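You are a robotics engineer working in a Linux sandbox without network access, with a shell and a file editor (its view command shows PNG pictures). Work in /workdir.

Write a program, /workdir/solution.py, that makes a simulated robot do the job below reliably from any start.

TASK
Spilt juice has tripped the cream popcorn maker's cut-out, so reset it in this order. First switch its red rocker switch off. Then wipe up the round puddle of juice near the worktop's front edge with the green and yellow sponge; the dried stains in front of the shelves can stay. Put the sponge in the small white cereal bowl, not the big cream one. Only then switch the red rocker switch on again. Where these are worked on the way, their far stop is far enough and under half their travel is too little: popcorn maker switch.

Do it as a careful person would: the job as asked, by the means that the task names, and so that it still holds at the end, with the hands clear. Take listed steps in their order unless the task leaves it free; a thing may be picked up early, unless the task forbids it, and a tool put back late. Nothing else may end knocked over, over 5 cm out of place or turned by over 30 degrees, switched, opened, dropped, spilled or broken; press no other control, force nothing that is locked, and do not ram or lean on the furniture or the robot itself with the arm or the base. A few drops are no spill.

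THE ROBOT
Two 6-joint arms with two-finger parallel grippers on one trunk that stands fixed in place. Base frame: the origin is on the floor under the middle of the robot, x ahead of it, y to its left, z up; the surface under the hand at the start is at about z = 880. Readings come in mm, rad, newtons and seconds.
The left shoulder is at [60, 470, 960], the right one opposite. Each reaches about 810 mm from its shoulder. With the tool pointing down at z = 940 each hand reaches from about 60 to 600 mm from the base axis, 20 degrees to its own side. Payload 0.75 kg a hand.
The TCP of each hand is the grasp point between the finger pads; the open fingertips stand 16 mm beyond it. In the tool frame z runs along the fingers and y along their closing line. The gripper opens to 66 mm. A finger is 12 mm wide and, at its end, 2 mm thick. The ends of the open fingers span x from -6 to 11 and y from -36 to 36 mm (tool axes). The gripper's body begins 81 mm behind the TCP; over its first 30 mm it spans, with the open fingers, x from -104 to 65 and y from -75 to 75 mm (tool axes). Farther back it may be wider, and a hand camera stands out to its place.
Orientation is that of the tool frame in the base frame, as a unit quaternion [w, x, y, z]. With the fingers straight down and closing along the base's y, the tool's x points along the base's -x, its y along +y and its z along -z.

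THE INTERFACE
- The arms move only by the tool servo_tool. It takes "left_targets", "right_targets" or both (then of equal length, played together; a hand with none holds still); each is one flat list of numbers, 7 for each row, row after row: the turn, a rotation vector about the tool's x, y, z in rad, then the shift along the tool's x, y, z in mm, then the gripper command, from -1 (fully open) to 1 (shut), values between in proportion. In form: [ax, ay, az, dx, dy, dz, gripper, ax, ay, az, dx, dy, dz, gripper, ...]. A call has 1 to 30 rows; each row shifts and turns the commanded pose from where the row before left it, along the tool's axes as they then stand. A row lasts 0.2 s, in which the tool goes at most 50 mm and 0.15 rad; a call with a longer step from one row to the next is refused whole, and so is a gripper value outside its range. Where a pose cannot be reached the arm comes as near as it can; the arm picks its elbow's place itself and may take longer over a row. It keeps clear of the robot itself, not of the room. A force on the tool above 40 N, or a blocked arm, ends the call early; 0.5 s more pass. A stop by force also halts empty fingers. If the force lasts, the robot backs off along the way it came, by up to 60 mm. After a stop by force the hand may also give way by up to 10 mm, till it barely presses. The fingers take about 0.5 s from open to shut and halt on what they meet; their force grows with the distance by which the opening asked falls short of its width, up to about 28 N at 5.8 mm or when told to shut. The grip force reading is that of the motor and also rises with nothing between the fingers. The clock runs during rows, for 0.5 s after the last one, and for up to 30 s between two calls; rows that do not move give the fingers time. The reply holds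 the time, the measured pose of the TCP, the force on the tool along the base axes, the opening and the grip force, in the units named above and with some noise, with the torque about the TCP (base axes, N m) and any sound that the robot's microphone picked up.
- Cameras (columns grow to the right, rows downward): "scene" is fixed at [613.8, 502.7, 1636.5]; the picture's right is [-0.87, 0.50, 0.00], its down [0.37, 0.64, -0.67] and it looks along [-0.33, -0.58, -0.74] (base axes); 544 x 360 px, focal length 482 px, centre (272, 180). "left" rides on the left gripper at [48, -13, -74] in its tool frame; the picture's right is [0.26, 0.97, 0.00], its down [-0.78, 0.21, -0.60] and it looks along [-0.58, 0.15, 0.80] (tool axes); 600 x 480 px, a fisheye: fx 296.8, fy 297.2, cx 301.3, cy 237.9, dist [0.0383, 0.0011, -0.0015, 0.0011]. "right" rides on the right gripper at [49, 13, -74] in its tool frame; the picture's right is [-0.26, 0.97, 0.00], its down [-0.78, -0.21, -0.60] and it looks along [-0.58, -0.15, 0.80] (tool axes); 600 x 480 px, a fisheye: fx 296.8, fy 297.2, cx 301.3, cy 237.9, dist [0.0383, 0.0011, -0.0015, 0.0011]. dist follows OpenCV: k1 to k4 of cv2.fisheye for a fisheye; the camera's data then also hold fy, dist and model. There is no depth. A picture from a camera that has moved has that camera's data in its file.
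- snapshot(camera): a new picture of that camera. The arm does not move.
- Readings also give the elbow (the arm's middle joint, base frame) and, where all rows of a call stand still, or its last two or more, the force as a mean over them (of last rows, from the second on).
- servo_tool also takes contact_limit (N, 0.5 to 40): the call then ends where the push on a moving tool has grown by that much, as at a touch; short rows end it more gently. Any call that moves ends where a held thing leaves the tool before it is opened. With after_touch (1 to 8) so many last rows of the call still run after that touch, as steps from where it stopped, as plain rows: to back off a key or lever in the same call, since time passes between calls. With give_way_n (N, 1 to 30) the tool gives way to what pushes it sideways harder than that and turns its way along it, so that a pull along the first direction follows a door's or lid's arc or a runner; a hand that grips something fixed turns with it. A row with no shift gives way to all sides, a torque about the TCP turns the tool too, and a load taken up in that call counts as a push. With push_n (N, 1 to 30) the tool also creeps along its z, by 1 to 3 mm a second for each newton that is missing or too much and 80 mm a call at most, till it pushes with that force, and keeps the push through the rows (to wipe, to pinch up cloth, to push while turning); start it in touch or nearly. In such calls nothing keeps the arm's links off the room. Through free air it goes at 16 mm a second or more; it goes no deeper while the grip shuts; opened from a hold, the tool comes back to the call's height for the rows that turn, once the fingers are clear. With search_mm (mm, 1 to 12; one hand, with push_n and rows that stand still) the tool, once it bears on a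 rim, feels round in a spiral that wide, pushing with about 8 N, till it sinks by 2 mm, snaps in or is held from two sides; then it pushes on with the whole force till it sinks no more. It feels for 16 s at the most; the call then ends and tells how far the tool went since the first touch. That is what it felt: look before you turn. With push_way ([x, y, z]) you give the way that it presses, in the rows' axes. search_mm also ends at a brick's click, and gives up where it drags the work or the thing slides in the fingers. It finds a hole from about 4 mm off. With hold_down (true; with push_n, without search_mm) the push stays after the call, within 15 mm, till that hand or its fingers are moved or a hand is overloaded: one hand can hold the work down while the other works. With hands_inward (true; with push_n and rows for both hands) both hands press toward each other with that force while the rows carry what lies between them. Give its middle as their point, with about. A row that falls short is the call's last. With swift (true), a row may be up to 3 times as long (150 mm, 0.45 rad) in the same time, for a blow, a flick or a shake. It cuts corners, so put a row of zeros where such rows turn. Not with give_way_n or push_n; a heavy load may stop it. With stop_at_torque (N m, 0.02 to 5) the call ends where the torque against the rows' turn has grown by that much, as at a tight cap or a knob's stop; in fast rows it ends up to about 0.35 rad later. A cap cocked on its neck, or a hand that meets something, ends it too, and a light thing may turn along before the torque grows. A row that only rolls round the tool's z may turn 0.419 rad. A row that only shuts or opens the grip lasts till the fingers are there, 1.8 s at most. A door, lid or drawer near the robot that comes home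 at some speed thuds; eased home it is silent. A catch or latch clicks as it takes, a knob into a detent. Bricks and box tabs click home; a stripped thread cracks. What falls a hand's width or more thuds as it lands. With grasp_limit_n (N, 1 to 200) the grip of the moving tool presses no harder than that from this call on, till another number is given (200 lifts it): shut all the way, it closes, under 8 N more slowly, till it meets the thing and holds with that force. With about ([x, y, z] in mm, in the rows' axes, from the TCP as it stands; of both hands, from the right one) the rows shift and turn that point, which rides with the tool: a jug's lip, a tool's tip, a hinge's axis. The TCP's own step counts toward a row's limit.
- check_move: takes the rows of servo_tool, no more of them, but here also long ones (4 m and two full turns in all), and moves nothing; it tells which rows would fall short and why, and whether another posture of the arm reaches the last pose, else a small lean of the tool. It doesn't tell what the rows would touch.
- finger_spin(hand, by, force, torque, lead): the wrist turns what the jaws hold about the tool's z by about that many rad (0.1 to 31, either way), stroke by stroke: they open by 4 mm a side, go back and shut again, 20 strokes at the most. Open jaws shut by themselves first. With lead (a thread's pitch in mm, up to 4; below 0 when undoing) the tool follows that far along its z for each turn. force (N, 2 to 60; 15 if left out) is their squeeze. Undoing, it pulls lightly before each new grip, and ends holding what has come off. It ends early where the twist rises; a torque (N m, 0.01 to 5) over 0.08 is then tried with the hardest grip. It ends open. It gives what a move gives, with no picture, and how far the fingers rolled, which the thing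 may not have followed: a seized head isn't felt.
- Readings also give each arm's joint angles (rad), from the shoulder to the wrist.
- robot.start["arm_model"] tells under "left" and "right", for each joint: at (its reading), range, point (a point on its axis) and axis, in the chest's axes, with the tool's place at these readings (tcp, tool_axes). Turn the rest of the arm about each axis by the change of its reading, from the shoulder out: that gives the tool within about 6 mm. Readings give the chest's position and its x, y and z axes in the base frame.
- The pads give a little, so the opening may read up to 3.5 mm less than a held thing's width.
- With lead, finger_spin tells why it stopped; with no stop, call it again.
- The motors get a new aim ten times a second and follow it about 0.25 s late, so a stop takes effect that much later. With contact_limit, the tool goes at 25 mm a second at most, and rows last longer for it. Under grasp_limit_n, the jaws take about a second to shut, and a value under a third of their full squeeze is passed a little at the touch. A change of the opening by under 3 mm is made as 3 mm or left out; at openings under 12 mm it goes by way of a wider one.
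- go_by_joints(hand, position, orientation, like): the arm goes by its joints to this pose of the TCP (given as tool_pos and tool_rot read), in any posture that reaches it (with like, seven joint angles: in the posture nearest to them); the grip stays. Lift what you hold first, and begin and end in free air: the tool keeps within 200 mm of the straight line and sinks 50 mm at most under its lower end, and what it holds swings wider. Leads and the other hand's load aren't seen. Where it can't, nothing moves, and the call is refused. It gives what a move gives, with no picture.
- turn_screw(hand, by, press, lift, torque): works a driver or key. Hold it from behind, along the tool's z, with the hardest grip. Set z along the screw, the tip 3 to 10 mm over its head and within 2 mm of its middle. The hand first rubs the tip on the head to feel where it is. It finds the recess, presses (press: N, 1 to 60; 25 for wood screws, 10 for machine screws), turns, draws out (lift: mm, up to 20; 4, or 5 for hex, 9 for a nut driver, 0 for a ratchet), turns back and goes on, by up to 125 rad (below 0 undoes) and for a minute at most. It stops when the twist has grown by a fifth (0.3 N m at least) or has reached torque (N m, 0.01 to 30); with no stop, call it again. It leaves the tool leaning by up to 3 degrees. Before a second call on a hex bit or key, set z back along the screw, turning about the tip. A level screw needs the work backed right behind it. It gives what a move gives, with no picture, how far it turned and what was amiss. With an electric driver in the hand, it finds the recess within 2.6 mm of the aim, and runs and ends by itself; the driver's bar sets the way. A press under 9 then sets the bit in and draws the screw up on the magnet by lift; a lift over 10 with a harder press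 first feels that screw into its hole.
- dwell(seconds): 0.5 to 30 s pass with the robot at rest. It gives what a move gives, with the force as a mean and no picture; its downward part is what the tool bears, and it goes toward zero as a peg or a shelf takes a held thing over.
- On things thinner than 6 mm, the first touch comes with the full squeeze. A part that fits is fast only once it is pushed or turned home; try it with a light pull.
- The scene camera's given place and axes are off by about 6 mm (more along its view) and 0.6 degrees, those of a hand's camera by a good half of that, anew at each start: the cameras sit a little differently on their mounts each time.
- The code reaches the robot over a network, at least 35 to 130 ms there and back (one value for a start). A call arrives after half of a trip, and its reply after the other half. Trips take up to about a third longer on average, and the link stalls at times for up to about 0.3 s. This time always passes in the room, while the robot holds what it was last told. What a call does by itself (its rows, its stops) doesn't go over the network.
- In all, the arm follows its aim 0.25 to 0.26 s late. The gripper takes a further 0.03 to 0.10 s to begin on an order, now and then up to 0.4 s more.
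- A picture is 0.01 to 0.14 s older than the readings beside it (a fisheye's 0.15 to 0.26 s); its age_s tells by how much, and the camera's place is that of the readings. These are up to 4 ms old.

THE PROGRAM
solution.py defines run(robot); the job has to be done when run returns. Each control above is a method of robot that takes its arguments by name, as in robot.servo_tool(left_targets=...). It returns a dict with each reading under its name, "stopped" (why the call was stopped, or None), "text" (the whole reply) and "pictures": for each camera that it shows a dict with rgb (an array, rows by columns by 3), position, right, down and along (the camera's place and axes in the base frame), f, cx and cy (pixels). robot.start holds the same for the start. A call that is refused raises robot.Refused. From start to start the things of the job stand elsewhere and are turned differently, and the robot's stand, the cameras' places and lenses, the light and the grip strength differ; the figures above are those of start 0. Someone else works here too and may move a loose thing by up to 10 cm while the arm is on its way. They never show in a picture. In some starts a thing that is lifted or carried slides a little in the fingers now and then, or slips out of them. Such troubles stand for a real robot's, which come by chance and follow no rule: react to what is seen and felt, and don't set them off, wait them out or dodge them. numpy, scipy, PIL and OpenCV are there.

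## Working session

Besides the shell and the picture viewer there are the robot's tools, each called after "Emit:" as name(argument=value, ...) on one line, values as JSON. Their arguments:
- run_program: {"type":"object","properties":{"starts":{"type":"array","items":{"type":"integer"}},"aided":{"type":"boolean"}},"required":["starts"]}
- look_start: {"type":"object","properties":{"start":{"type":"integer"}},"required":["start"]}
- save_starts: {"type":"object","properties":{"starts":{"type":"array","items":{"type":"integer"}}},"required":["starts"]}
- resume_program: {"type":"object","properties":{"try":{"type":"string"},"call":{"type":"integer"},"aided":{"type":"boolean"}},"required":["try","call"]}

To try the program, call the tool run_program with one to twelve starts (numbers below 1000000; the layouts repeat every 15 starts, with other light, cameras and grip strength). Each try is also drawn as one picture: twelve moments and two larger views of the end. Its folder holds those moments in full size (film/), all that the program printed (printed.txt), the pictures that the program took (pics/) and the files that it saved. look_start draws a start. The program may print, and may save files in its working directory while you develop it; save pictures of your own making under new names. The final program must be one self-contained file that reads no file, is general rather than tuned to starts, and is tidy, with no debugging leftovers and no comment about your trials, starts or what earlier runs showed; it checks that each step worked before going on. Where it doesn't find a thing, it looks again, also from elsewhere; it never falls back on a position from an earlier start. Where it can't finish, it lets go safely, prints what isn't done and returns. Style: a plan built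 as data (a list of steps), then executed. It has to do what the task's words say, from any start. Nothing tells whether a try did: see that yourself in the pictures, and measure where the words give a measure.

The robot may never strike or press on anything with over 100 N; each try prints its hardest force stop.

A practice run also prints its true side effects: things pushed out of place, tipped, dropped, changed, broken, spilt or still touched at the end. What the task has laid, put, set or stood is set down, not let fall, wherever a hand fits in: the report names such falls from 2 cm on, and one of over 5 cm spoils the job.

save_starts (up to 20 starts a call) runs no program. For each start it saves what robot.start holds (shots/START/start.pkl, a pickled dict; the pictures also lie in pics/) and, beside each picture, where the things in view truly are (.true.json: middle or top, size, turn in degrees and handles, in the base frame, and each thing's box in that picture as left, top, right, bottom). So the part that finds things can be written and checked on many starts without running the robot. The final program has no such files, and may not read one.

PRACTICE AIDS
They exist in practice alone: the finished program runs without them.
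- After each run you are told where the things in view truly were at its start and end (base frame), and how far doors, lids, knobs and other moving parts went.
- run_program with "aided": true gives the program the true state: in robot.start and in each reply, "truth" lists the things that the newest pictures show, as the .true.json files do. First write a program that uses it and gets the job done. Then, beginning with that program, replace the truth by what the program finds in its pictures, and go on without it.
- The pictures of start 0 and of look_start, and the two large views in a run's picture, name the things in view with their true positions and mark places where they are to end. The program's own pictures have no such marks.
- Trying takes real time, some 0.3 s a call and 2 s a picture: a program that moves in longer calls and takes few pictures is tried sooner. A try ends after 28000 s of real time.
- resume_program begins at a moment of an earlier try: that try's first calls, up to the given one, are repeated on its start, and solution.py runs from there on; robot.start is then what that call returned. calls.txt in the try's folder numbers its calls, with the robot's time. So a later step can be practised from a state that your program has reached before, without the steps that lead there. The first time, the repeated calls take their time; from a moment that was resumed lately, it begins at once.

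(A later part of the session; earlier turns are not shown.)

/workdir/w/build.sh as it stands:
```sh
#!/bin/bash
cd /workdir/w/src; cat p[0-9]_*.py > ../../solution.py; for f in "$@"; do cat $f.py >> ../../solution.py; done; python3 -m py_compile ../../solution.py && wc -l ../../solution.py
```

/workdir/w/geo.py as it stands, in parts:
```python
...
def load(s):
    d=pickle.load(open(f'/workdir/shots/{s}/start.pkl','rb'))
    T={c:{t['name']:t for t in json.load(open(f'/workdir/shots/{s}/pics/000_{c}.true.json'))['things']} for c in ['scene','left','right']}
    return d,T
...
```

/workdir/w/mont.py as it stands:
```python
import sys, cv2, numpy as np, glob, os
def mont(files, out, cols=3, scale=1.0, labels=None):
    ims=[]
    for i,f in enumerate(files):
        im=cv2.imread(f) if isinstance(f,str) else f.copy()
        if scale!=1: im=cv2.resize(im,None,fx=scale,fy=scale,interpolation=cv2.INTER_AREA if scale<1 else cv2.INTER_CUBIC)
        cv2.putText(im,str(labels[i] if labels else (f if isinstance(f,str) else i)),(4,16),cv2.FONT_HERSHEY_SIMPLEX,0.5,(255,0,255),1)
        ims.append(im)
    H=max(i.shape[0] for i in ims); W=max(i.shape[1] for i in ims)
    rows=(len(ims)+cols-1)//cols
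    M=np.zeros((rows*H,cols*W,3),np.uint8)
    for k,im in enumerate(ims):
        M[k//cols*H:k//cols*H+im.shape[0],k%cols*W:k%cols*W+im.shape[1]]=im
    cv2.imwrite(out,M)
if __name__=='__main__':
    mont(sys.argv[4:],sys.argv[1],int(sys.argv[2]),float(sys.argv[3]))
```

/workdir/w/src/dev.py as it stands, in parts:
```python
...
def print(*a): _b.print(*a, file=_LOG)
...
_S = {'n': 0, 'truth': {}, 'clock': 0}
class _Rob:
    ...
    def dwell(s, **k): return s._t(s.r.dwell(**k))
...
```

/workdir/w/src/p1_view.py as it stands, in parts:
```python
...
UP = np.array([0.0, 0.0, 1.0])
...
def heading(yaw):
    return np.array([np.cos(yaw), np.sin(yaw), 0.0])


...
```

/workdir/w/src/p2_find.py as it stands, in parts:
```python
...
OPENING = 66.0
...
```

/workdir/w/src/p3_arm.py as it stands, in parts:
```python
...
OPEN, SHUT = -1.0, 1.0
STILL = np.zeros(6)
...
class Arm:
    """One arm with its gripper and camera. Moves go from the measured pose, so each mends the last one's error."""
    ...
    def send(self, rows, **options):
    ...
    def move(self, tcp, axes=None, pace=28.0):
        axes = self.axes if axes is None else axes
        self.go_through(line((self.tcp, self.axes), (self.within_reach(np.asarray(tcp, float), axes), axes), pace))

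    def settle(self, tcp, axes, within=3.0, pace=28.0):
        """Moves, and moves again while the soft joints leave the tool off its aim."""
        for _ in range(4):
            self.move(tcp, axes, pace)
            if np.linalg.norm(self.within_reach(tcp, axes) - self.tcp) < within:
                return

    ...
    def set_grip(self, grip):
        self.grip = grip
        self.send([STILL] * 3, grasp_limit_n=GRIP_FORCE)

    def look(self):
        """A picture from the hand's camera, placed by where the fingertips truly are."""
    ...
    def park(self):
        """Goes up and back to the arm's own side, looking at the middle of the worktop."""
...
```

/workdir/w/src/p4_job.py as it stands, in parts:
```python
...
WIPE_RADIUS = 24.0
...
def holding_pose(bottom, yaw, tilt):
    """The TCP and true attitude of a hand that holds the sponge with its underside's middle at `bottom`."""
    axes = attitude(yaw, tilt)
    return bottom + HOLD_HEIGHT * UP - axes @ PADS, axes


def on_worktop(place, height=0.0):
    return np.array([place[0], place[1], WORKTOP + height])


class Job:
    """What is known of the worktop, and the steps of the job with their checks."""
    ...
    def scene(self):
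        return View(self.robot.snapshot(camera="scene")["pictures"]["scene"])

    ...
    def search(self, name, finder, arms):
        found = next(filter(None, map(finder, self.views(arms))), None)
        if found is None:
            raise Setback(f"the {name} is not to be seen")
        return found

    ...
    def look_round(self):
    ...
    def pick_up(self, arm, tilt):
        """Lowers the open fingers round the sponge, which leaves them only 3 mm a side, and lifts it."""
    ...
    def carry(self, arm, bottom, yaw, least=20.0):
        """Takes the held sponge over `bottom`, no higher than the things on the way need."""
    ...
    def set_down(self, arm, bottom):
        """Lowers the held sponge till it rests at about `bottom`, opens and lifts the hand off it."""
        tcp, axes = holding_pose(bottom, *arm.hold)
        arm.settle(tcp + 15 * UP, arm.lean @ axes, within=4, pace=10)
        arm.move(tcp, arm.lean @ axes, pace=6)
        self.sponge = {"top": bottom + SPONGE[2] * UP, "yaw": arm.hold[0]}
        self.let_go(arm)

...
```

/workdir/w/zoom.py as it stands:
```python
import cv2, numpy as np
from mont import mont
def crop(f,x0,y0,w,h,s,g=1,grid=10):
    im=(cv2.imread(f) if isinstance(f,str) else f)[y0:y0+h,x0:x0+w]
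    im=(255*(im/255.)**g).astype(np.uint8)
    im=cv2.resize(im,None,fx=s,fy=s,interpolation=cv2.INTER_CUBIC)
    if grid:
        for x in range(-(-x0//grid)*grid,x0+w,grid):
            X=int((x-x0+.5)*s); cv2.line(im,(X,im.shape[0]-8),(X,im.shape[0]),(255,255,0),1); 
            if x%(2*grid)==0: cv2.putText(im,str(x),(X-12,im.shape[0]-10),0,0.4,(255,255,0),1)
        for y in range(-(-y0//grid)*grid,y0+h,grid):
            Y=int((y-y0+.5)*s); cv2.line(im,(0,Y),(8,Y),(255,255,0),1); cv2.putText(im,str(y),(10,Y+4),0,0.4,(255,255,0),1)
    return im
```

```bash
cd /workdir/w; cat src/p4_job.py src/p5_plan.py src/dev.py
```

```text
# --------------------------------------------------------------------------- the job

HOLD_HEIGHT = 19.0                                     # of the pads' middle over the sponge's underside
WIPE_RADIUS = 24.0
BOWL_REST = 23.0                                       # height of the sponge's underside as it lies in the bowl
TILTS = np.radians(np.arange(0, 51, 5))
ENOUGH = 25.0                                          # more room or spare reach than this is no better
VEER = np.radians(10)                                  # a pressing right hand gives way to the left

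Press = namedtuple("Press", "aim climb tilt depth")    # up the rocker's face; slope of the way; of the hand; past the touch
PRESSES = {False: Press(-14.5, np.radians(-15), np.radians(50), 11.0), True: Press(13.0, np.radians(8), np.radians(72), 12.0)}


def holding_pose(bottom, yaw, tilt):
    """The TCP and true attitude of a hand that holds the sponge with its underside's middle at `bottom`."""
    axes = attitude(yaw, tilt)
    return bottom + HOLD_HEIGHT * UP - axes @ PADS, axes


def on_worktop(place, height=0.0):
    return np.array([place[0], place[1], WORKTOP + height])


class Job:
    """What is known of the worktop, and the steps of the job with their checks."""

    def __init__(self, robot):
        self.robot = robot
        self.right, self.left = Arm(robot, "right"), Arm(robot, "left")
        self.arms = (self.right, self.left)
        self.switch = self.sponge = self.puddle = self.bowl = None
        self.juice = None

    # ---- looking

    def scene(self):
        return View(self.robot.snapshot(camera="scene")["pictures"]["scene"])

    def views(self, arms):
        """Pictures from the fixed camera and these hands; if more are asked for, from other places too."""
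        yield self.scene()
        for arm in arms:
            yield arm.look()
        for x, y in ((380, 40), (520, 140), (330, 230)):
            for arm in arms:
                if not arm.hold and not self.other(arm).hold:
                    place = on_worktop([x, arm.sign * y])
                    arm.point_at(place, 270, 0.6 * arm.bearing(place), np.radians(25 + (x - 380) / 10))
                    view = arm.look()
                    arm.park()
                    yield view

    def search(self, name, finder, arms):
        found = next(filter(None, map(finder, self.views(arms))), None)
        if found is None:
            raise Setback(f"the {name} is not to be seen")
        return found

    def other(self, arm):
        return self.left if arm is self.right else self.right

    def look_round(self):
        for arm in self.arms:
            arm.park()
        self.switch = self.search("switch", rough_switch, [self.right])
        self.sponge = self.search("sponge", find_sponge, self.arms)
        self.bowl = self.search("cereal bowl", find_bowl, self.arms[::-1])
        puddles = [p for p in map(find_puddle, [self.scene(), self.right.look(), self.left.look()]) if p]
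        self.puddle = max(puddles, key=lambda p: p["whole"]) if puddles else self.search("puddle", find_puddle, self.arms)
        self.juice = self.puddle["middle"]

    def all_found(self):
        return all(arm.mount_error is not None for arm in self.arms)

    # ---- room for the hand

    def posts(self, bowl=True):
        """What stands on the worktop, as upright posts (x, y, top, radius)."""
        maker = self.switch["pivot"] + 73 * heading(self.switch["yaw"])
        posts = [[*maker[:2], WORKTOP + 300, 75], [maker[0], maker[1] + 70, WORKTOP + 300, 50],
                 [maker[0] - 180, maker[1] - 310, WORKTOP + 400, 80]]
        return posts + [[*self.bowl["rim"][:2], WORKTOP + BOWL_HEIGHT, BOWL_RADIUS]] * bowl

    def ease(self, arm, bottom, yaw, tilt, play=0.0, rise=40.0, bowl=True):
        """How easily the arm holds the sponge so, `play` to any side and `rise` higher; below 0 it can't."""
        tcp, axes = holding_pose(bottom, yaw, tilt)
        balls = np.r_[hand_balls(tcp, axes), [[*(bottom + 16 * UP + s * heading(yaw)), 30] for s in (-18, 18)]]
        room = clearance(balls, self.posts(bowl)) - play
        reach = arm.spare_reach(tcp + rise * UP, axes) - play
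        twist = abs(wrapped(yaw - arm.bearing(bottom)))
        return min(room, ENOUGH) + min(reach, ENOUGH) + 3 * min(room, reach, 0) - ENOUGH - 4 * twist ** 2 - 12 * tilt

    def best_yaw(self, arm, bottom, tilt, yaws=None, **options):
        yaws = arm.bearing(bottom) + np.radians(np.arange(-75, 76, 15)) if yaws is None else yaws
        return max((self.ease(arm, bottom, yaw, tilt, **options), yaw) for yaw in yaws)

    def at_sponge(self, arm, tilt):
        return self.best_yaw(arm, on_worktop(self.sponge["top"]), tilt, self.sponge["yaw"] + np.array([0, np.pi]))

    def at_juice(self, arm, tilt):
        return self.best_yaw(arm, on_worktop(self.juice), tilt, play=WIPE_RADIUS, rise=10)

    def at_bowl(self, arm, tilt):
        return self.best_yaw(arm, on_worktop(self.bowl["rim"], BOWL_REST), tilt, rise=25, bowl=False)

    # ---- the switch

    def see_switch(self):
        found = find_switch(self.right.look(), self.switch["yaw"])
        self.switch = found or self.switch
        return found

    def follow_switch(self):
        before = self.switch["pivot"]
        if not (self.see_switch() or self.see_switch()) or np.linalg.norm(self.switch["pivot"] - before) > 20:
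            raise Setback("the switch is no longer where it was")

    def press_pose(self, on, back, swing, tilt):
        """The TCP, true attitude and way of a press on the rocker's raised end, `back` mm short of it."""
        press, yaw = PRESSES[on], self.switch["yaw"]
        face = rocker_axes(yaw, -np.sign(press.aim) * ROCKER_TILT)
        way = heading(yaw - VEER) * np.cos(press.climb) + UP * np.sin(press.climb)
        axes = attitude(yaw + swing, tilt)
        spot = self.switch["pivot"] + face @ [press.aim, -1.5, ROCKER[2]]
        return spot - back * way - axes @ [TIP_FAR, 0, TIP_END], axes, way

    def press_stance(self, on):
        """The swing and tilt of the hand, as near to the best ones as room and reach allow."""
        best = PRESSES[on].tilt
        posts = self.posts()[2:] + ([] if on else [[*self.sponge["top"][:2], WORKTOP + SPONGE[2], 45]])

        def merit(stance):
            poses = [self.press_pose(on, back, *stance)[:2] for back in (-10, 45)]
            room = min(12, *(clearance(hand_balls(*pose)[2:], posts) for pose in poses))
            return room + 2 * min(self.right.spare_reach(*poses[0]), 0) - 15 * abs(stance[0]) - 40 * abs(stance[1] - best)

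        return max(itertools.product(np.radians([0, -10, 10, -20, 20, -30, 30]), best + np.radians([0, -5, 5])), key=merit)

    def switch_is(self, on):
        """Looks at the rocker from some 10 cm before and above it."""
        arm = self.right
        arm.set_grip(OPEN)
        for _ in range(3):
            yaw, pivot = self.switch["yaw"], self.switch["pivot"]
            arm.settle(pivot - 120 * heading(yaw) + 75 * UP, attitude(yaw, np.radians(50)), within=10)
            if not self.see_switch():
                arm.park()
                self.switch = self.search("switch", rough_switch, [arm])
            elif np.linalg.norm(self.switch["pivot"] - pivot) < 25:
                return self.switch["on"] == on
        raise Setback("the switch can't be made out from close by")

    def work_switch(self, on):
        """Lines the fingertips up with the rocker's raised end and taps it; a slow push would tip the light maker."""
        if self.switch_is(on):
            return
        arm, stance = self.right, self.press_stance(on)
        for back, above in ((55, 25), (35, 0)):
            tcp, axes, _ = self.press_pose(on, back, *stance)
            arm.move(tcp + above * UP, self.switch["lean"] @ axes, pace=15)
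            self.follow_switch()
        for attempt in range(12):
            tcp, axes, way = self.press_pose(on, 17, *stance)
            arm.run_up(tcp, self.switch["lean"] @ axes, way)
            self.follow_switch()
            ahead = self.press_pose(on, 0, *stance)[0] - arm.tcp
            if np.linalg.norm(np.cross(ahead, way)) < 1.5 + 0.1 * attempt:
                break
        else:
            raise Setback("the fingers won't line up with the switch")
        arm.set_grip(SHUT)
        stroke = np.r_[0, 0, 0, way @ arm.axes]
        arm.send([(ahead @ way + PRESSES[on].depth) * stroke, STILL, STILL, *[-15 * stroke] * 4])

    # ---- the sponge

    def sight_sponge(self, arm):
        found = find_sponge(arm.look())
        if found is None:
            raise Setback("the sponge is no longer under the hand")
        moved = np.linalg.norm((found["top"] - self.sponge["top"])[:2])
        self.sponge, arm.lean = found, found["lean"]
        return moved

    def follow_sponge(self, arm):
        if self.sight_sponge(arm) > 20:
            raise Setback("the sponge was moved")

    def grasp_pose(self, yaw, tilt):
        yaw += wrapped(2 * (self.sponge["yaw"] - yaw)) / 2
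        return (*holding_pose(self.sponge["top"] - SPONGE[2] * UP, yaw, tilt), yaw)

    def pick_up(self, arm, tilt):
        """Lowers the open fingers round the sponge, which leaves them only 3 mm a side, and lifts it."""
        self.other(arm).park()
        arm.set_grip(OPEN)
        for _ in range(4):
            yaw = self.at_sponge(arm, tilt)[1]
            tcp, axes, yaw = self.grasp_pose(yaw, tilt)
            arm.settle(tcp + 90 * UP - 25 * heading(yaw), arm.lean @ axes, within=10)
            if self.sight_sponge(arm) < 30:
                break
        tcp, axes, yaw = self.grasp_pose(yaw, tilt)
        arm.move(tcp + 60 * UP, arm.lean @ axes, pace=12)
        self.follow_sponge(arm)
        for attempt in range(12):
            tcp, axes, yaw = self.grasp_pose(yaw, tilt)
            arm.run_up(tcp + 34 * UP, arm.lean @ axes, -UP)
            self.follow_sponge(arm)
            tcp, axes, yaw = self.grasp_pose(yaw, tilt)
            off = arm.tcp - tcp
            twist = Rotation.from_matrix(arm.axes.T @ arm.lean @ axes).magnitude()
            if abs(off @ axes[:, 1]) < 1.0 + 0.1 * attempt and np.hypot(*off[:2]) < 5 and twist < 0.05:
                break
        else:
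            raise Setback("the fingers won't line up with the sponge")
        arm.move(arm.tcp - off[2] * UP, pace=8)
        if arm.tcp[2] > tcp[2] + 8:
            raise Setback("a finger came down on the sponge")
        arm.set_grip(SHUT)
        if arm.gap < LEAST_GAP:
            raise Setback("the fingers did not close on the sponge's sides")
        arm.hold = (yaw, tilt)
        arm.move(arm.tcp + 25 * UP, pace=10)

    def carry(self, arm, bottom, yaw, least=20.0):
        """Takes the held sponge over `bottom`, no higher than the things on the way need."""
        first, tilt = arm.hold
        bearing = arm.bearing(bottom)
        swing = wrapped(yaw - bearing) - wrapped(first - bearing)
        start = arm.tcp + attitude(first, tilt) @ PADS

        def room(height):
            poses = [holding_pose(on_worktop(start + s * (bottom - start), height), first + s * swing, tilt)
                     for s in np.linspace(0, 1, 12)]
            return min(clearance(np.r_[hand_balls(*pose), [[*(pose[0] - 12 * UP), 15]]], self.posts()[3:]) for pose in poses)

        height = least if least > BOWL_HEIGHT or room(least) > 20 else BOWL_HEIGHT + 20
        tcp, axes = holding_pose(on_worktop(bottom, height), yaw, tilt)
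        if arm.tcp[2] < tcp[2] - 8:
            arm.move([*arm.tcp[:2], tcp[2]], pace=15)
        arm.settle(tcp, arm.lean @ axes, within=5, pace=20)
        arm.hold = (yaw, tilt)

    def set_down(self, arm, bottom):
        """Lowers the held sponge till it rests at about `bottom`, opens and lifts the hand off it."""
        tcp, axes = holding_pose(bottom, *arm.hold)
        arm.settle(tcp + 15 * UP, arm.lean @ axes, within=4, pace=10)
        arm.move(tcp, arm.lean @ axes, pace=6)
        self.sponge = {"top": bottom + SPONGE[2] * UP, "yaw": arm.hold[0]}
        self.let_go(arm)

    def let_go(self, arm):
        arm.hold = None
        arm.set_grip(OPEN)
        arm.move(arm.tcp + 45 * UP, pace=8)

    def pass_over(self, giver, use):
        """Lays the held sponge where the other hand can take it for its use."""
        taker, tilt = self.other(giver), giver.hold[1]
        uses = [(use(taker, t)[0], t) for t in TILTS]
        uses = sorted(uses, reverse=True)[:3]

        def merit(option):
            bottom, yaw = option
            if self.juice is not None and np.linalg.norm((bottom - self.juice)[:2]) < 95:
                return -np.inf
            taking = max(min(self.best_yaw(taker, bottom, t, [yaw, yaw + np.pi], rise=60)[0], ease) for ease, t in uses)
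            giving = self.ease(giver, bottom, yaw, tilt)
            return min(giving, taking) + 0.2 * (giving + taking)

        spots = [on_worktop([self.puddle["middle"][0] + x, y]) for x in range(-60, 91, 30) for y in range(-120, 121, 30)]
        bottom, yaw = max(itertools.product(spots, -giver.sign * np.radians([0, 30, 60, 90, 120])), key=merit)
        self.carry(giver, bottom, yaw)
        self.set_down(giver, bottom)
        giver.park()

    def fetch_sponge(self, use):
        """Gets the sponge into the hand that is best placed for `use`; returns that arm."""
        for _ in range(2):
            holder = next((arm for arm in self.arms if arm.hold), None)
            if holder and use(holder, holder.hold[1])[0] > 0:
                return holder
            best = max(self.arms, key=lambda arm: max(use(arm, tilt)[0] for tilt in TILTS))
            if holder is best:
                return holder
            if holder:
                self.pass_over(holder, use)
            self.sponge = self.search("sponge", find_sponge, self.arms)
            ease, arm, tilt = max(((min(self.at_sponge(arm, tilt)[0], use(arm, tilt)[0]), arm, tilt)
                                   for arm in self.arms for tilt in TILTS), key=lambda option: option[0])
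            if ease < -15:
                _, arm, tilt = max(((self.at_sponge(arm, tilt)[0], arm, tilt)
                                    for arm in self.arms for tilt in TILTS[3:]), key=lambda option: option[0])
            self.pick_up(arm, tilt)
            if ease >= -15:
                return arm
        raise Setback("no hand can take the sponge there")

    # ---- wiping

    def wipe(self):
        arm = self.fetch_sponge(self.at_juice)
        middle = on_worktop(self.juice)
        self.carry(arm, middle, self.at_juice(arm, arm.hold[1])[1])
        tcp, axes = holding_pose(middle, *arm.hold)
        arm.move(tcp, arm.lean @ axes, pace=8)
        angles = np.arange(0, 6 * np.pi + 0.01, np.pi / 6)
        radii = WIPE_RADIUS * np.minimum(np.minimum(angles, angles[::-1]) / (np.pi / 2), 1)
        path = np.array([radius * heading(angle) for radius, angle in zip(radii, angles)])
        rows = [np.r_[0, 0, 0, step @ arm.axes] for step in np.diff(path, axis=0)]
        arm.send([STILL] * 4 + rows, push_n=5, push_way=[float(v) for v in -UP @ arm.axes])
        arm.settle(tcp + 25 * UP, arm.lean @ axes, within=8, pace=12)

    def worktop_is_dry(self):
        """Looks where the puddle was; what is left of it becomes the next aim."""
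        arm = next((arm for arm in self.arms if arm.hold), None)
        if arm:
            aside = on_worktop(self.puddle["middle"] + [-30, arm.sign * 150, 0])
            self.carry(arm, aside, arm.hold[0])
        for view in self.views(self.arms):
            juice, points = juice_map(view)
            near = np.linalg.norm((points - self.puddle["middle"])[..., :2], axis=2) < self.puddle["radius"] + 25
            wet = cv2.morphologyEx((near & (juice > 0.5)).astype(np.uint8), cv2.MORPH_OPEN, np.ones((2, 2))) > 0
            if wet.sum() * CELL ** 2 > 20:
                self.juice = points[wet].mean(axis=0)
                return False
            if view.dist is not None and np.isnan(juice[near]).mean() < 0.05:
                self.juice = None
                return True
        self.juice = None
        return True

    # ---- the bowl

    def put_in_bowl(self):
        self.bowl = self.search("cereal bowl", find_bowl, self.arms[::-1])
        arm = self.fetch_sponge(self.at_bowl)
        for _ in range(4):
            rim = self.bowl["rim"]
            self.carry(arm, rim, self.at_bowl(arm, arm.hold[1])[1], least=BOWL_HEIGHT + 18)
            self.bowl = find_bowl(arm.look()) or self.bowl
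            if np.linalg.norm((self.bowl["rim"] - rim)[:2]) < 20:
                break
        self.set_down(arm, on_worktop(self.bowl["rim"], BOWL_REST))

    def sponge_is_in_bowl(self):
        for arm in self.arms:
            arm.park()
        for view in self.views(self.arms[::-1]):
            colour, points = top_down(view, unhidden(view, np.maximum(greenness(view), yellowness(view))),
                                      WORKTOP + BOWL_REST + SPONGE[2])
            inside = np.linalg.norm((points - self.bowl["rim"])[..., :2], axis=2) < BOWL_RADIUS
            if np.isnan(colour[inside]).mean() < 0.2:
                return np.nansum(colour[inside]) * CELL ** 2 > 0.6 * SPONGE[0] * SPONGE[1]
        return False

    # ---- starting afresh, and ending

    def recover(self):
        for arm in self.arms:
            if not arm.hold:
                arm.set_grip(OPEN)
                arm.park()

    def clear_hands(self):
        for arm in self.arms:
            if arm.hold:
                self.set_down(arm, on_worktop(arm.tcp))
            arm.set_grip(OPEN)
            arm.park()


def rough_switch(view):
    patches = view.dist is not None and red_patches(view)
    return patches and {"pivot": on_worktop(patches[0][0], SWITCH_HEIGHT) + [ROCKER[2], 0, 0], "yaw": 0.0}


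# --------------------------------------------------------------------------- the plan

Step = namedtuple("Step", "name act check arguments tries")

PLAN = [
    Step("find the switch, the puddle, the sponge and the bowl", Job.look_round, Job.all_found, (), 3),
    Step("switch the popcorn maker off", Job.work_switch, Job.switch_is, (False,), 5),
    Step("wipe up the puddle", Job.wipe, Job.worktop_is_dry, (), 8),
    Step("put the sponge in the cereal bowl", Job.put_in_bowl, Job.sponge_is_in_bowl, (), 8),
    Step("switch the popcorn maker on", Job.work_switch, Job.switch_is, (True,), 5),
]


def carry_out(job, step):
    """Does one step till its check holds; tells whether it did."""
    troubled = False
    for _ in range(step.tries):
        try:
            if troubled:
                job.recover()
            step.act(job, *step.arguments)
            if step.check(job, *step.arguments):
                return True
            print(f"{step.name}: not done yet")
            troubled = False
        except (Setback, job.robot.Refused) as trouble:
            print(f"{step.name}: {trouble}")
            troubled = True
    return False


def run(robot):
    job = Job(robot)
    for number, step in enumerate(PLAN):
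        if not carry_out(job, step):
            print("Not done: " + "; ".join(left.name for left in PLAN[number:]))
            break
        print(f"{step.name}: done")
    job.clear_hands()


# DEV ONLY
import pickle as _pk, functools as _ft
import builtins as _b
_LOG = open('log.txt', 'w', buffering=1)
def print(*a): _b.print(*a, file=_LOG)
np.set_printoptions(precision=1, suppress=True, linewidth=200)
_S = {'n': 0, 'truth': {}, 'clock': 0}
class _Rob:
    def __init__(s, r): s.r = r; s.start = r.start; s.Refused = r.Refused; s._t(r.start)
    def _t(s, x):
        for t in x.get('truth') or []: _S['truth'][t['name']] = t
        _S['clock'] = x.get('clock', _S['clock']); return x
    def snapshot(s, camera):
        x = s._t(s.r.snapshot(camera=camera)); _S['pic'] = x['pictures'][camera]; _S['n'] += 1
        if camera == 'scene': _pk.dump(dict(cam=_S['pic'], side='scene', truth=dict(_S['truth'])), open('v%03d.pkl' % _S['n'], 'wb'))
        return x
    def dwell(s, **k): return s._t(s.r.dwell(**k))
    def servo_tool(s, **k):
        x = s._t(s.r.servo_tool(**k)); sd = 'left' if 'left_targets' in k else 'right'
        o = {a: b for a, b in k.items() if 'targets' not in a and a != 'push_way'}
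        print('      mv %.0f' % x['clock'], sd[0], len(k[sd + '_targets']) // 7, np.array(x[sd + '_tool_pos']), 'F', np.array(x[sd + '_contact_force']), 'gap', x[sd + '_finger_gap'], o or '', x['stopped'] or '', ('HEARD ' + str(x['heard'])) if x.get('heard') else '')
        return x
_look = Arm.look
def _look2(self):
    v = _look(self)
    _pk.dump(dict(cam=_S['pic'], side=self.side, p=self.tcp, R=self.axes, gap=self.gap, mount=self.mount_error, truth=dict(_S['truth']), hold=self.hold), open('v%03d.pkl' % _S['n'], 'wb'))
    return v
Arm.look = _look2
def _fmt(r):
    if isinstance(r, dict):
        return ' '.join('%s=%s' % (k, np.degrees(Rotation.from_matrix(v).as_rotvec())[:2] if k == 'lean' else round(float(np.degrees(v)), 1) if k in ('yaw', 'tilt') else v if isinstance(v, np.ndarray) else round(float(v), 2)) for k, v in r.items())
    return str(r)
def _wrapf(name, tname):
    f = globals()[name]
    def g(view, *a, **k):
        r = f(view, *a, **k); t = _S['truth'].get(tname, {})
        print('   v%03d' % _S['n'], 'scene' if view.dist is None else 'hand', name, _fmt(r), '| true', t.get('pivot', t.get('centre', '')), t.get('now', ''))
        return r
    globals()[name] = g
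for _n, _t in (('find_switch', 'popcorn maker switch'), ('rough_switch', 'popcorn maker switch'), ('find_sponge', 'sponge'), ('find_bowl', 'cereal bowl'), ('find_puddle', ''), ('find_fingertips', '')): _wrapf(_n, _t)
def _wrapm(name):
    f = getattr(Job, name)
    def g(self, *a, **k):
        print(' >', name, '%.0fs' % _S['clock'], *[x.side if isinstance(x, Arm) else getattr(x, '__name__', None) or (round(float(np.degrees(x))) if isinstance(x, float) else x) for x in a])
        return f(self, *a, **k)
    setattr(Job, name, g)
for _n in ('pick_up', 'carry', 'set_down', 'pass_over', 'recover'): _wrapm(_n)
_run = run
def run(robot):
    _run(_Rob(robot))
```

```bash
cd /workdir; ls runs | tail -5; ls runs/012_start0 | head -30; sed -n 45,60p runs/012_start0/calls.txt | cut -c1-160; cat w/lg.sh; cat w/vv.py; cat w/devload.py; python3 -c "
import json;d=json.load(open('shots/0/pics/000_scene.true.json'));print(json.dumps(d)[:2500])"
```

```text
010_start7
010_start9
011_start0
012_start0
012_start9
calls.txt
film
film.png
log.txt
pics
printed.txt
solution.py
v001.pkl
v002.pkl
v003.pkl
v004.pkl
v005.pkl
v006.pkl
v007.pkl
v008.pkl
v009.pkl
v010.pkl
v011.pkl
v012.pkl
v013.pkl
v014.pkl
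v015.pkl
v016.pkl
v017.pkl
v018.pkl
v019.pkl
v020.pkl
v021.pkl
v022.pkl
v023.pkl
45 63.0 s servo_tool
46 64.2 s dwell
47 64.3 s snapshot
48 67.7 s servo_tool
49 68.8 s dwell
50 68.9 s snapshot
51 72.0 s servo_tool
52 75.5 s servo_tool
53 77.9 s servo_tool
54 81.8 s servo_tool
55 84.5 s servo_tool
56 91.2 s servo_tool
57 93.8 s servo_tool
58 95.8 s servo_tool
59 99.0 s servo_tool
60 99.1 s snapshot
#!/bin/bash
# lg.sh RUN FROM TO : log between robot times
awk -v a=$2 -v b=$3 '$1=="mv"{t=$2} t>=a && t<=b' /workdir/runs/$1/log.txt | sed -E 's/ +/ /g; s/\[ /[/g; s/\{.grasp_limit_n.: [0-9.]+\}/G/; s/\.0,/,/g; s/\.0\]/]/g; s/ (hand|scene) find_/ \1 /' | cut -c1-${4:-135}
# vv.py run cols scale n n n ...
import sys, pickle, numpy as np
from mont import mont
r=sys.argv[1]; ns=sys.argv[4:]
mont([np.ascontiguousarray(pickle.load(open(f'/workdir/runs/{r}/v{int(n):03d}.pkl','rb'))['cam']['rgb'][...,::-1]) for n in ns],'/tmp/a.png',int(sys.argv[2]),float(sys.argv[3]),ns)
import pickle, glob, time, json
for f in ('p1_view','p2_find'): exec(open(f'/workdir/w/src/{f}.py').read())
from geo import load, starts, q2R
from zoom import crop, mont
np.set_printoptions(precision=1,suppress=True,linewidth=200)
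def handview(d,shift=None):
    v=View(d['cam'])
    if shift is not None: v.pos=v.pos-d['R']@shift
    v.hinge=d['p']; v.doubt=0.06
    return v
def draw(v,P,col=(0,0,255),im=None):
    im=v.raw[...,::-1].astype(np.uint8).copy() if im is None else im
    for u in v.project(P).reshape(-1,2): cv2.circle(im,tuple(np.round(u).astype(int)),1,col,-1)
    return im
{"time_s": 0.0, "things": [{"name": "popcorn maker switch", "centre": [572.0, -110.0, 932.0], "handles": [[570.0, -110.0, 942.0], [566.0, -110.0, 924.0]], "moves": "turns", "axis": [0.0, 1.0, 0.0], "pivot": [575.0, -110.0, 931.0], "now": 12.0, "shut_open": [-12.0, 12.0], "box": [123, 207, 134, 223]}, {"name": "sponge", "centre": [431.0, -191.0, 896.0], "corners": [[484.0, -201.0, 883.0], [460.0, -146.0, 897.0], [378.0, -181.0, 909.0], [401.0, -236.0, 883.0]], "top_z": 912.0, "box": [157, 149, 209, 197]}, {"name": "cereal bowl", "centre": [465.0, 167.0, 914.0], "size": [150.0, 148.0, 68.0], "yaw": -119.0, "tilt": 0, "foot_top_z": [880.0, 948.0], "box": [201, 262, 298, 353]}, {"name": "dispenser knob", "centre": [418.0, -406.0, 1031.0], "handles": [[410.0, -404.0, 1031.0]], "moves": "turns", "axis": [0.97, -0.26, 0.0], "pivot": [431.0, -410.0, 1031.0], "now": -0.0, "shut_open": [0.0, 360.0], "box": [131, 53, 151, 76]}, {"name": "dispenser lid", "centre": [470.0, -420.0, 1259.0], "size": [136.0, 136.0, 37.0], "yaw": -105.0, "tilt": 0, "foot_top_z": [1240.0, 1277.0]}, {"name": "cereal dispenser", "centre": [480.0, -423.0, 1060.0], "size": [184.0, 210.0, 360.0], "yaw": -105.0, "tilt": 0, "foot_top_z": [880.0, 1240.0], "box": [55, 0, 175, 155]}, {"name": "popcorn maker hood", "centre": [650.0, -69.0, 1117.0], "size": [106.0, 182.0, 113.0], "yaw": 180.0, "tilt": 0, "foot_top_z": [1060.0, 1173.0], "box": [12, 133, 109, 234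]}, {"name": "jar lid", "centre": [550.0, 320.0, 972.0], "size": [55.0, 54.0, 13.0], "yaw": -80.0, "tilt": 0, "foot_top_z": [965.0, 978.0]}, {"name": "popcorn maker", "centre": [648.0, -110.0, 971.0], "size": [146.0, 142.0, 182.0], "yaw": 180.0, "tilt": 0, "foot_top_z": [880.0, 1062.0], "box": [26, 162, 131, 281]}, {"name": "popping corn jar", "centre": [550.0, 320.0, 927.0], "size": [54.0, 54.0, 95.0], "yaw": -80.0, "tilt": 0, "foot_top_z": [880.0, 975.0]}]}
```

View /workdir/runs/012_start0/film.png

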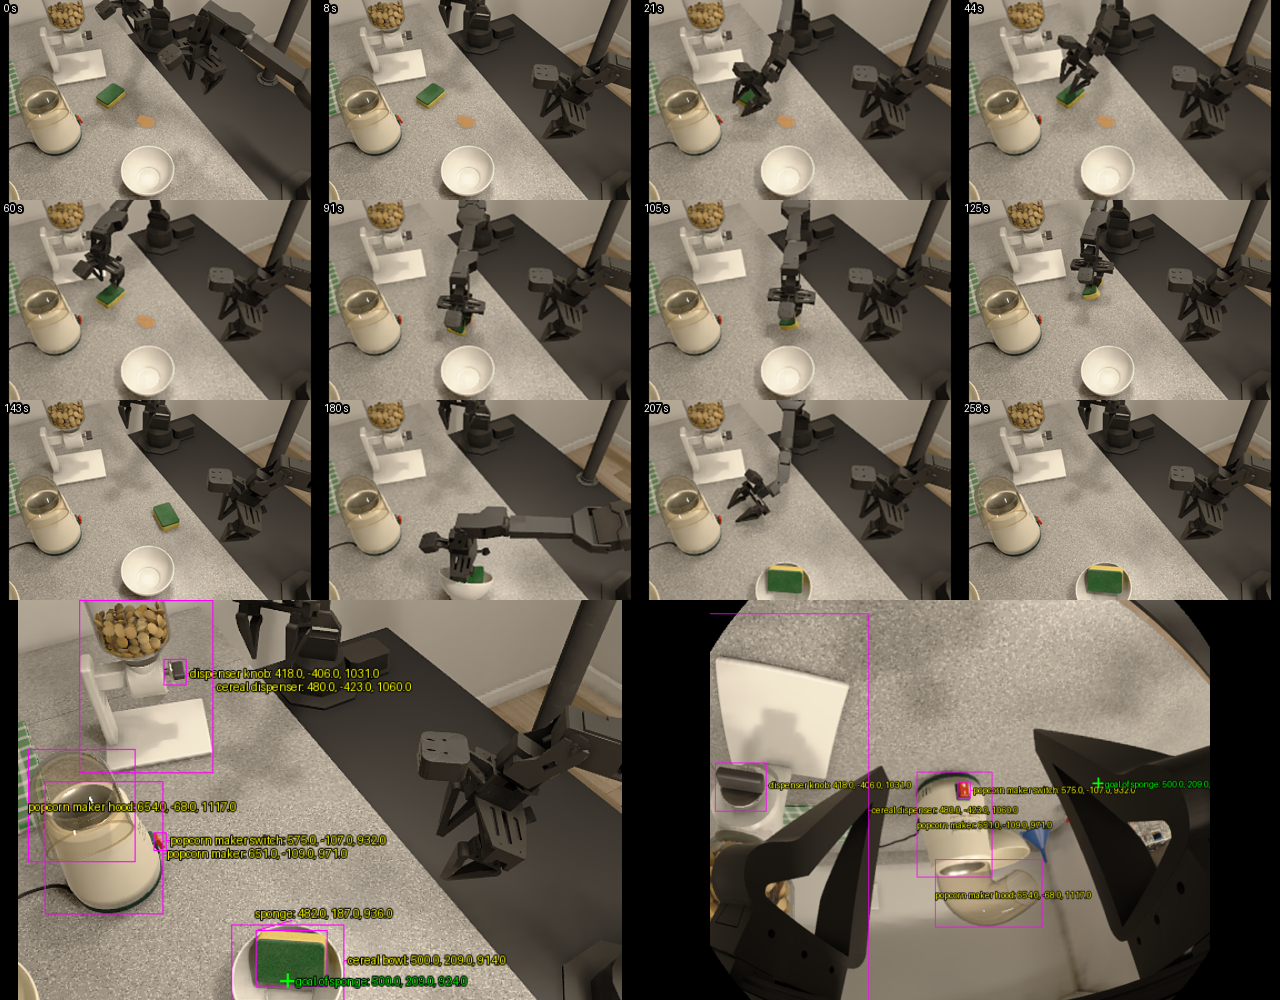

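```bash
cd /workdir/w; cat > src/x_grip.py <<'EOF'

# EXPERIMENT grip
_G = {'gap': 45, 'lim': 200}
def _set_grip(self, grip):
    if grip == SHUT and _G.get('sponge'):
        self.grip = 1 - 2 * _G['gap'] / OPENING
        self.send([STILL] * 4, grasp_limit_n=_G['lim'])
    else:
        self.grip = grip
        self.send([STILL] * 3, grasp_limit_n=200)
Arm.set_grip = _set_grip
def _rep(job, arm, what):
    r = job.robot.dwell(seconds=0.5); arm.look(); n = _S['n']; job.scene()
    t = _S['truth']['sponge']
    c = np.array(t['centre'])
    print('REP', _G['gap'], what, 'v%03d' % n, 'gap', r[arm.side + '_finger_gap'], 'ff', r[arm.side + '_finger_force'], 'tcp', arm.tcp, 'centre-tcp', c - arm.tcp, 'top', t['top_z'], 'cz', [x[2] for x in t['corners']])
def _run(robot):
    job = Job(robot)
    job.look_round()
    arm = job.right
    for gap, tilt in ((50, 15), (44, 15), (38, 15), (32, 15), (44, 35)):
        _G.update(gap=gap, sponge=True)
        try:
            job.sponge = job.search('sponge', find_sponge, [arm])
            job.pick_up(arm, np.radians(tilt))
            _rep(job, arm, 'lifted')
            spot = on_worktop([400, -190]); yaw = np.radians(25)
            job.carry(arm, spot, yaw, least=90)
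            _rep(job, arm, 'high')
            job.juice = spot
            tcp, axes = holding_pose(spot, *arm.hold)
            arm.settle(tcp + 20 * UP, arm.lean @ axes, within=5)
            arm.move(tcp, arm.lean @ axes, pace=8)
            angles = np.arange(0, 6 * np.pi + 0.01, np.pi / 6)
            radii = WIPE_RADIUS * np.minimum(np.minimum(angles, angles[::-1]) / (np.pi / 2), 1)
            path = np.array([radius * heading(angle) for radius, angle in zip(radii, angles)])
            rows = [np.r_[0, 0, 0, step @ arm.axes] for step in np.diff(path, axis=0)]
            arm.send([STILL] * 4 + rows, push_n=5, push_way=[float(v) for v in -UP @ arm.axes])
            _rep(job, arm, 'wiped')
            arm.settle(tcp + 60 * UP, arm.lean @ axes, within=8, pace=12)
            _rep(job, arm, 'after')
            job.set_down(arm, spot)
            _rep(job, arm, 'down')
        except Setback as e:
            print('SETBACK', e)
            arm.hold = None
            arm.set_grip(OPEN)
        arm.park()
EOF
./build.sh dev x_grip
```

```text
1091 ../../solution.py
```

Emit:
run_program(starts=[0], aided=true)

```text
start 0: the program ran to its end; ended at 113 s after 71 calls; force stops 0; side effects: sponge was laid on the spill, not wiped over it; picture: runs/013_start0/film.png
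truly, at the start (base frame, mm): popcorn maker switch middle [572.0, -110.0, 932.0], turned to 12.0 degrees (shut -12.0, open 12.0); sponge middle [431.0, -191.0, 896.0]; cereal bowl middle [465.0, 167.0, 914.0], turned -119.0 degrees; dispenser knob middle [418.0, -406.0, 1031.0], turned to -0.0 degrees (shut 0.0, open 360.0); dispenser lid middle [470.0, -420.0, 1259.0], turned -105.0 degrees; cereal dispenser middle [480.0, -423.0, 1060.0], turned -105.0 degrees; popcorn maker hood middle [650.0, -69.0, 1117.0], turned 180.0 degrees; jar lid middle [550.0, 320.0, 972.0], turned -80.0 degrees; popcorn maker middle [648.0, -110.0, 971.0], turned 180.0 degrees; popping corn jar middle [550.0, 320.0, 927.0], turned -80.0 degrees
truly, at the end (base frame, mm): popcorn maker switch middle [572.0, -110.0, 932.0], turned to 12.0 degrees (shut -12.0, open 12.0); sponge middle [427.0, -203.0, 913.0]; cereal bowl middle [465.0, 167.0, 914.0], turned -119.0 degrees; dispenser knob middle [418.0, -406.0, 1031.0], turned to -0.0 degrees (shut 0.0, open 360.0); cereal dispenser middle [480.0, -423.0, 1060.0], turned -105.0 degrees; jar lid middle [550.0, 320.0, 972.0], turned -80.0 degrees; popping corn jar middle [550.0, 320.0, 927.0], turned -80.0 degrees; popcorn maker hood middle [650.0, -69.0, 1117.0], turned 180.0 degrees; popcorn maker middle [648.0, -110.0, 971.0], turned 180.0 degrees
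truly, parts that move: popcorn maker switch turns from -12 (shut) to 12 (open) degrees: 12 at the start, 12 to 12 on the way, 12 at the end; dispenser knob turns from 0 (shut) to 360 (open) degrees: -0 at the start, -0 to -0 on the way, -0 at the end
```

```bash
cd /workdir/w; grep -E "REP|SETBACK" ../runs/013_start0/log.txt | cut -c1-200; ./lg.sh 013_start0 20 80 | head -50
```

```text
SETBACK the right arm stopped in row 3 (right hand): the held thing left the tool; the commanded pose is now the measured one
SETBACK the sponge is no longer under the hand
SETBACK the sponge is no longer under the hand
SETBACK the sponge is no longer under the hand
SETBACK the sponge is no longer under the hand
 mv 22 r 8 [434.4 -185.7 969.4] F [-10.6 -9.8 -2.1] gap 66.0 
 v010 hand sponge top=[431.4 -189.5 916.1] yaw=28.0 lean=[-4.8 0.3] share=1.0 | true [431, -191, 896] 
 mv 27 r 10 [435.6 -187.2 946.7] F [0.9 -0.6 5.5] gap 66.0 
 v011 hand sponge top=[430.4 -190. 914.8] yaw=28.2 lean=[-4.7 0. ] share=1.0 | true [431, -191, 896] 
 mv 31 r 10 [436.4 -187.5 909.6] F [-3.2 -4.3 6.1] gap 66.0 
 mv 33 r 4 [437.9 -188.5 909.1] F [-5.2 -5.6 -2.1] gap 49.9 G stopped in row 3 (right hand): the held thing left the tool; the commande
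SETBACK the right arm stopped in row 3 (right hand): the held thing left the tool; the commanded pose is now the measured one
 mv 34 r 3 [438.1 -188.3 909.2] F [4. 3.9 1.8] gap 65.9 G 
 mv 37 r 10 [435.8 -188.7 1034.2] F [-7.7 -6. -1.8] gap 65.9 
 mv 40 r 12 [291. -240.7 1123.2] F [0.8 -2.3 3.2] gap 65.9 
 v012 scene sponge None | true [427, -203, 913] 
 v013 hand sponge None | true [427, -203, 913] 
 mv 46 r 11 [283.2 -101.9 1121.8] F [-4.9 -10.9 -7.8] gap 65.9 
 mv 50 r 10 [289. -240. 1122.1] F [-0.7 -2.2 3.6] gap 65.9 
 v014 hand sponge top=[452.3 -226.7 911.9] yaw=42.4 lean=[2.9 -2.1] share=0.7 | true [427, -203, 913] 
 > pick_up 50s right 15
 mv 53 l 6 [289.5 242.5 1119.6] F [-5.2 4. -2.8] gap 66.0 
 mv 54 r 3 [289.2 -239.6 1121.5] F [-0.5 -2.9 2.6] gap 65.9 G 
 mv 57 r 12 [434.7 -240.3 991.2] F [-11.4 -5.8 -2.1] gap 65.9 
 v015 hand sponge None | true [427, -203, 913] 
SETBACK the sponge is no longer under the hand
 mv 61 r 3 [435.6 -240.3 991.4] F [-8.1 -4.4 -1.8] gap 65.9 G 
 mv 63 r 7 [435.2 -241.8 1028.3] F [-10.7 -6.1 -4. ] gap 65.9 
 mv 66 r 12 [290.5 -239.9 1123.3] F [-0.7 -4.2 -2.1] gap 65.9 
 v016 scene sponge top=[437.2 -211.4 911.6] yaw=35.5 lean=[0. 0.] share=0.48 | true [427, -203, 913] 
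 > pick_up 66s right 15
 mv 69 l 6 [289.5 239.7 1118.1] F [-6. 5.8 -7.5] gap 66.0 
 mv 70 r 3 [290.4 -239.8 1122.9] F [-1.4 -4.8 -2.3] gap 65.9 G 
 mv 73 r 12 [419. -223.7 993.8] F [-3.7 -2.3 3.5] gap 65.9 
 v017 hand sponge None | true [427, -203, 913] 
SETBACK the sponge is no longer under the hand
 mv 77 r 3 [419.4 -223.7 993.2] F [-3.2 -1.2 3.2] gap 65.9 G 
 mv 79 r 7 [417.2 -225. 1028. ] F [-9. -8.1 -3.9] gap 65.9 
```

View /workdir/runs/013_start0/film.png

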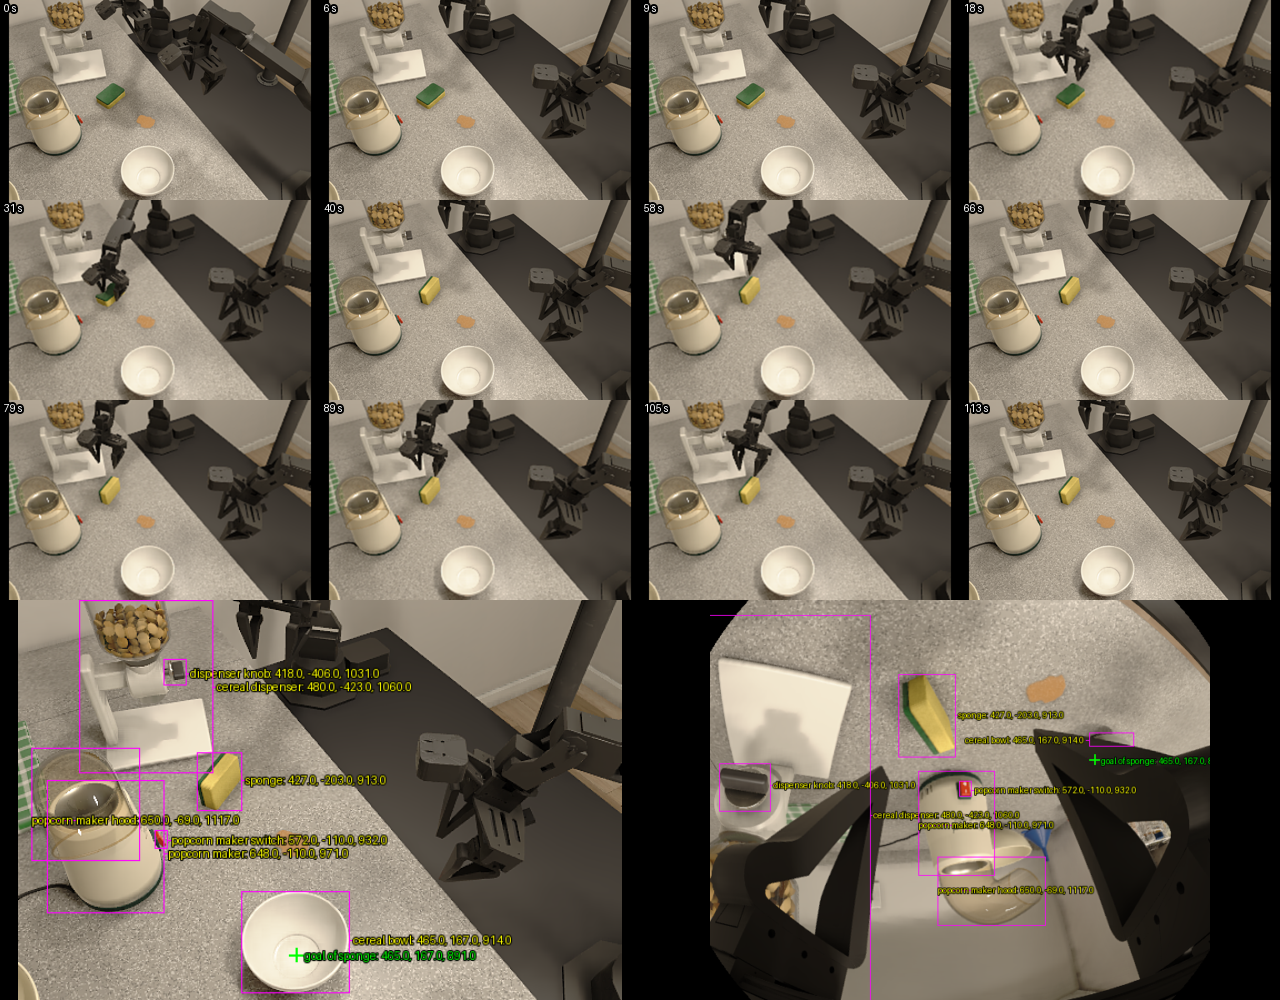

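```bash
cd /workdir/w; sed -n 20,34p ../runs/013_start0/calls.txt | tr '\n' ';'; ls ../runs/013_start0/film; cat > src/x_look.py <<'EOF'

# EXPERIMENT look and close slowly
def _run(robot):
    job = Job(robot); arm = job.right
    arm.mount_error = np.zeros(3)
    def rep(w):
        r = robot.dwell(seconds=0.5); arm.look(); n = _S['n']; job.scene(); t = _S['truth']['sponge']
        print('REP', w, 'v%03d' % n, 'gap', r['right_finger_gap'], 'ff', r['right_finger_force'], 'tcp', arm.tcp, 'c', t['centre'], t['top_z'], t['corners'])
    rep('down')
    for gap in (62, 58, 54, 50, 46, 42):
        arm.grip = 1 - 2 * gap / OPENING
        try: arm.send([STILL] * 3, grasp_limit_n=200)
        except Setback as e: print(e)
        rep(gap)
EOF
./build.sh dev x_look
```

```text
20 23.4 s dwell;21 23.5 s snapshot;22 26.8 s servo_tool;23 27.9 s dwell;24 28.0 s snapshot;25 31.3 s servo_tool;26 32.8 s servo_tool;27 34.2 s servo_tool;28 36.9 s servo_tool;29 39.9 s servo_tool;30 40.0 s snapshot;31 42.2 s dwell;32 42.4 s snapshot;33 46.3 s servo_tool;34 47.4 s dwell;00_0s.png
01_6s.png
02_9s.png
03_18s.png
04_31s.png
05_40s.png
06_58s.png
07_66s.png
08_79s.png
09_89s.png
10_105s.png
11_113s.png
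1057 ../../solution.py
```

Emit:
resume_program(try="013_start0", call=25, aided=true)

```text
start 0: the program ran to its end; ended at 61 s after 34 calls; force stops 0; side effects: sponge is still touched; sponge was laid on the spill, not wiped over it; picture: runs/014_start0/film.png
truly, at the start (base frame, mm): popcorn maker switch middle [572.0, -110.0, 932.0], turned to 12.0 degrees (shut -12.0, open 12.0); sponge middle [431.0, -191.0, 896.0]; cereal bowl middle [465.0, 167.0, 914.0], turned -119.0 degrees; dispenser knob middle [418.0, -406.0, 1031.0], turned to -0.0 degrees (shut 0.0, open 360.0); dispenser lid middle [470.0, -420.0, 1259.0], turned -105.0 degrees; cereal dispenser middle [480.0, -423.0, 1060.0], turned -105.0 degrees; popcorn maker hood middle [650.0, -69.0, 1117.0], turned 180.0 degrees; jar lid middle [550.0, 320.0, 972.0], turned -80.0 degrees; popcorn maker middle [648.0, -110.0, 971.0], turned 180.0 degrees; popping corn jar middle [550.0, 320.0, 927.0], turned -80.0 degrees
truly, at the end (base frame, mm): popcorn maker switch middle [572.0, -110.0, 932.0], turned to 12.0 degrees (shut -12.0, open 12.0); sponge middle [433.0, -197.0, 907.0]; cereal bowl middle [465.0, 167.0, 914.0], turned -119.0 degrees; popcorn maker middle [648.0, -110.0, 971.0], turned 180.0 degrees; dispenser knob middle [418.0, -406.0, 1031.0], turned to -0.0 degrees (shut 0.0, open 360.0); cereal dispenser middle [480.0, -423.0, 1060.0], turned -105.0 degrees; jar lid middle [550.0, 320.0, 972.0], turned -80.0 degrees; popcorn maker hood middle [650.0, -69.0, 1117.0], turned 180.0 degrees; popping corn jar middle [550.0, 320.0, 927.0], turned -80.0 degrees
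truly, parts that move: popcorn maker switch turns from -12 (shut) to 12 (open) degrees: 12 at the start, 12 to 12 on the way, 12 at the end; dispenser knob turns from 0 (shut) to 360 (open) degrees: -0 at the start, -0 to -0 on the way, -0 at the end
```

```bash
cd /workdir/w; grep -E "REP|stopped" ../runs/014_start0/log.txt | sed 's/\.0//g'| cut -c1-220; python3 vv.py 014_start0 3 0.7 1 3 5 7 9 11
```

```text
REP down v001 gap 66 ff 0.1 tcp [ 436.3 -187.7  908.5] c [431, -195, 903] 931 [[484, -207, 905], [458, -147, 905], [376, -185, 904], [405, -244, 905]]
REP 62 v003 gap 62.4 ff 1.6 tcp [ 436.7 -187.6  907.6] c [430, -195, 904] 931 [[484, -206, 904], [457, -146, 905], [376, -185, 905], [405, -243, 905]]
REP 58 v005 gap 57.4 ff 2.2 tcp [ 436.5 -187.9  907.2] c [430, -194, 904] 932 [[483, -206, 903], [457, -146, 906], [375, -184, 907], [405, -243, 905]]
REP 54 v007 gap 53.3 ff 3.4 tcp [ 436.9 -188.2  906.5] c [430, -194, 904] 933 [[483, -206, 903], [457, -146, 906], [375, -185, 907], [406, -243, 905]]
      mv 52 r 3 [ 437.1 -188.9  906.7] F [-5.6 -5.3 -2.2] gap 49.4 {'grasp_limit_n': 200} stopped in row 2 (right hand): the held thing left the tool; the commanded pose is now the measured one 
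the right arm stopped in row 2 (right hand): the held thing left the tool; the commanded pose is now the measured one
REP 50 v009 gap 49.4 ff 3.1 tcp [ 437.4 -188.7  907.2] c [431, -195, 905] 934 [[483, -207, 902], [457, -147, 907], [376, -185, 909], [406, -243, 905]]
      mv 56 r 3 [ 438.5 -189.9  907.4] F [-5.8 -5.7 -0.2] gap 47.2 {'grasp_limit_n': 200} stopped in row 1 (right hand): the held thing left the tool; the commanded pose is now the measured one 
the right arm stopped in row 1 (right hand): the held thing left the tool; the commanded pose is now the measured one
REP 46 v011 gap 47.2 ff 3.1 tcp [ 438.9 -189.9  907.9] c [432, -195, 906] 936 [[484, -207, 901], [458, -148, 909], [377, -186, 912], [407, -244, 904]]
      mv 59 r 3 [ 439.3 -190.2  908.2] F [0.9 0.5 1.1] gap 43.8 {'grasp_limit_n': 200} stopped in row 2 (right hand): the held thing left the tool; the commanded pose is now the measured one 
the right arm stopped in row 2 (right hand): the held thing left the tool; the commanded pose is now the measured one
REP 42 v013 gap 42.2 ff 4.3 tcp [ 440.  -191.   908.5] c [433, -197, 907] 938 [[485, -208, 900], [458, -149, 910], [379, -187, 914], [409, -245, 903]]
```

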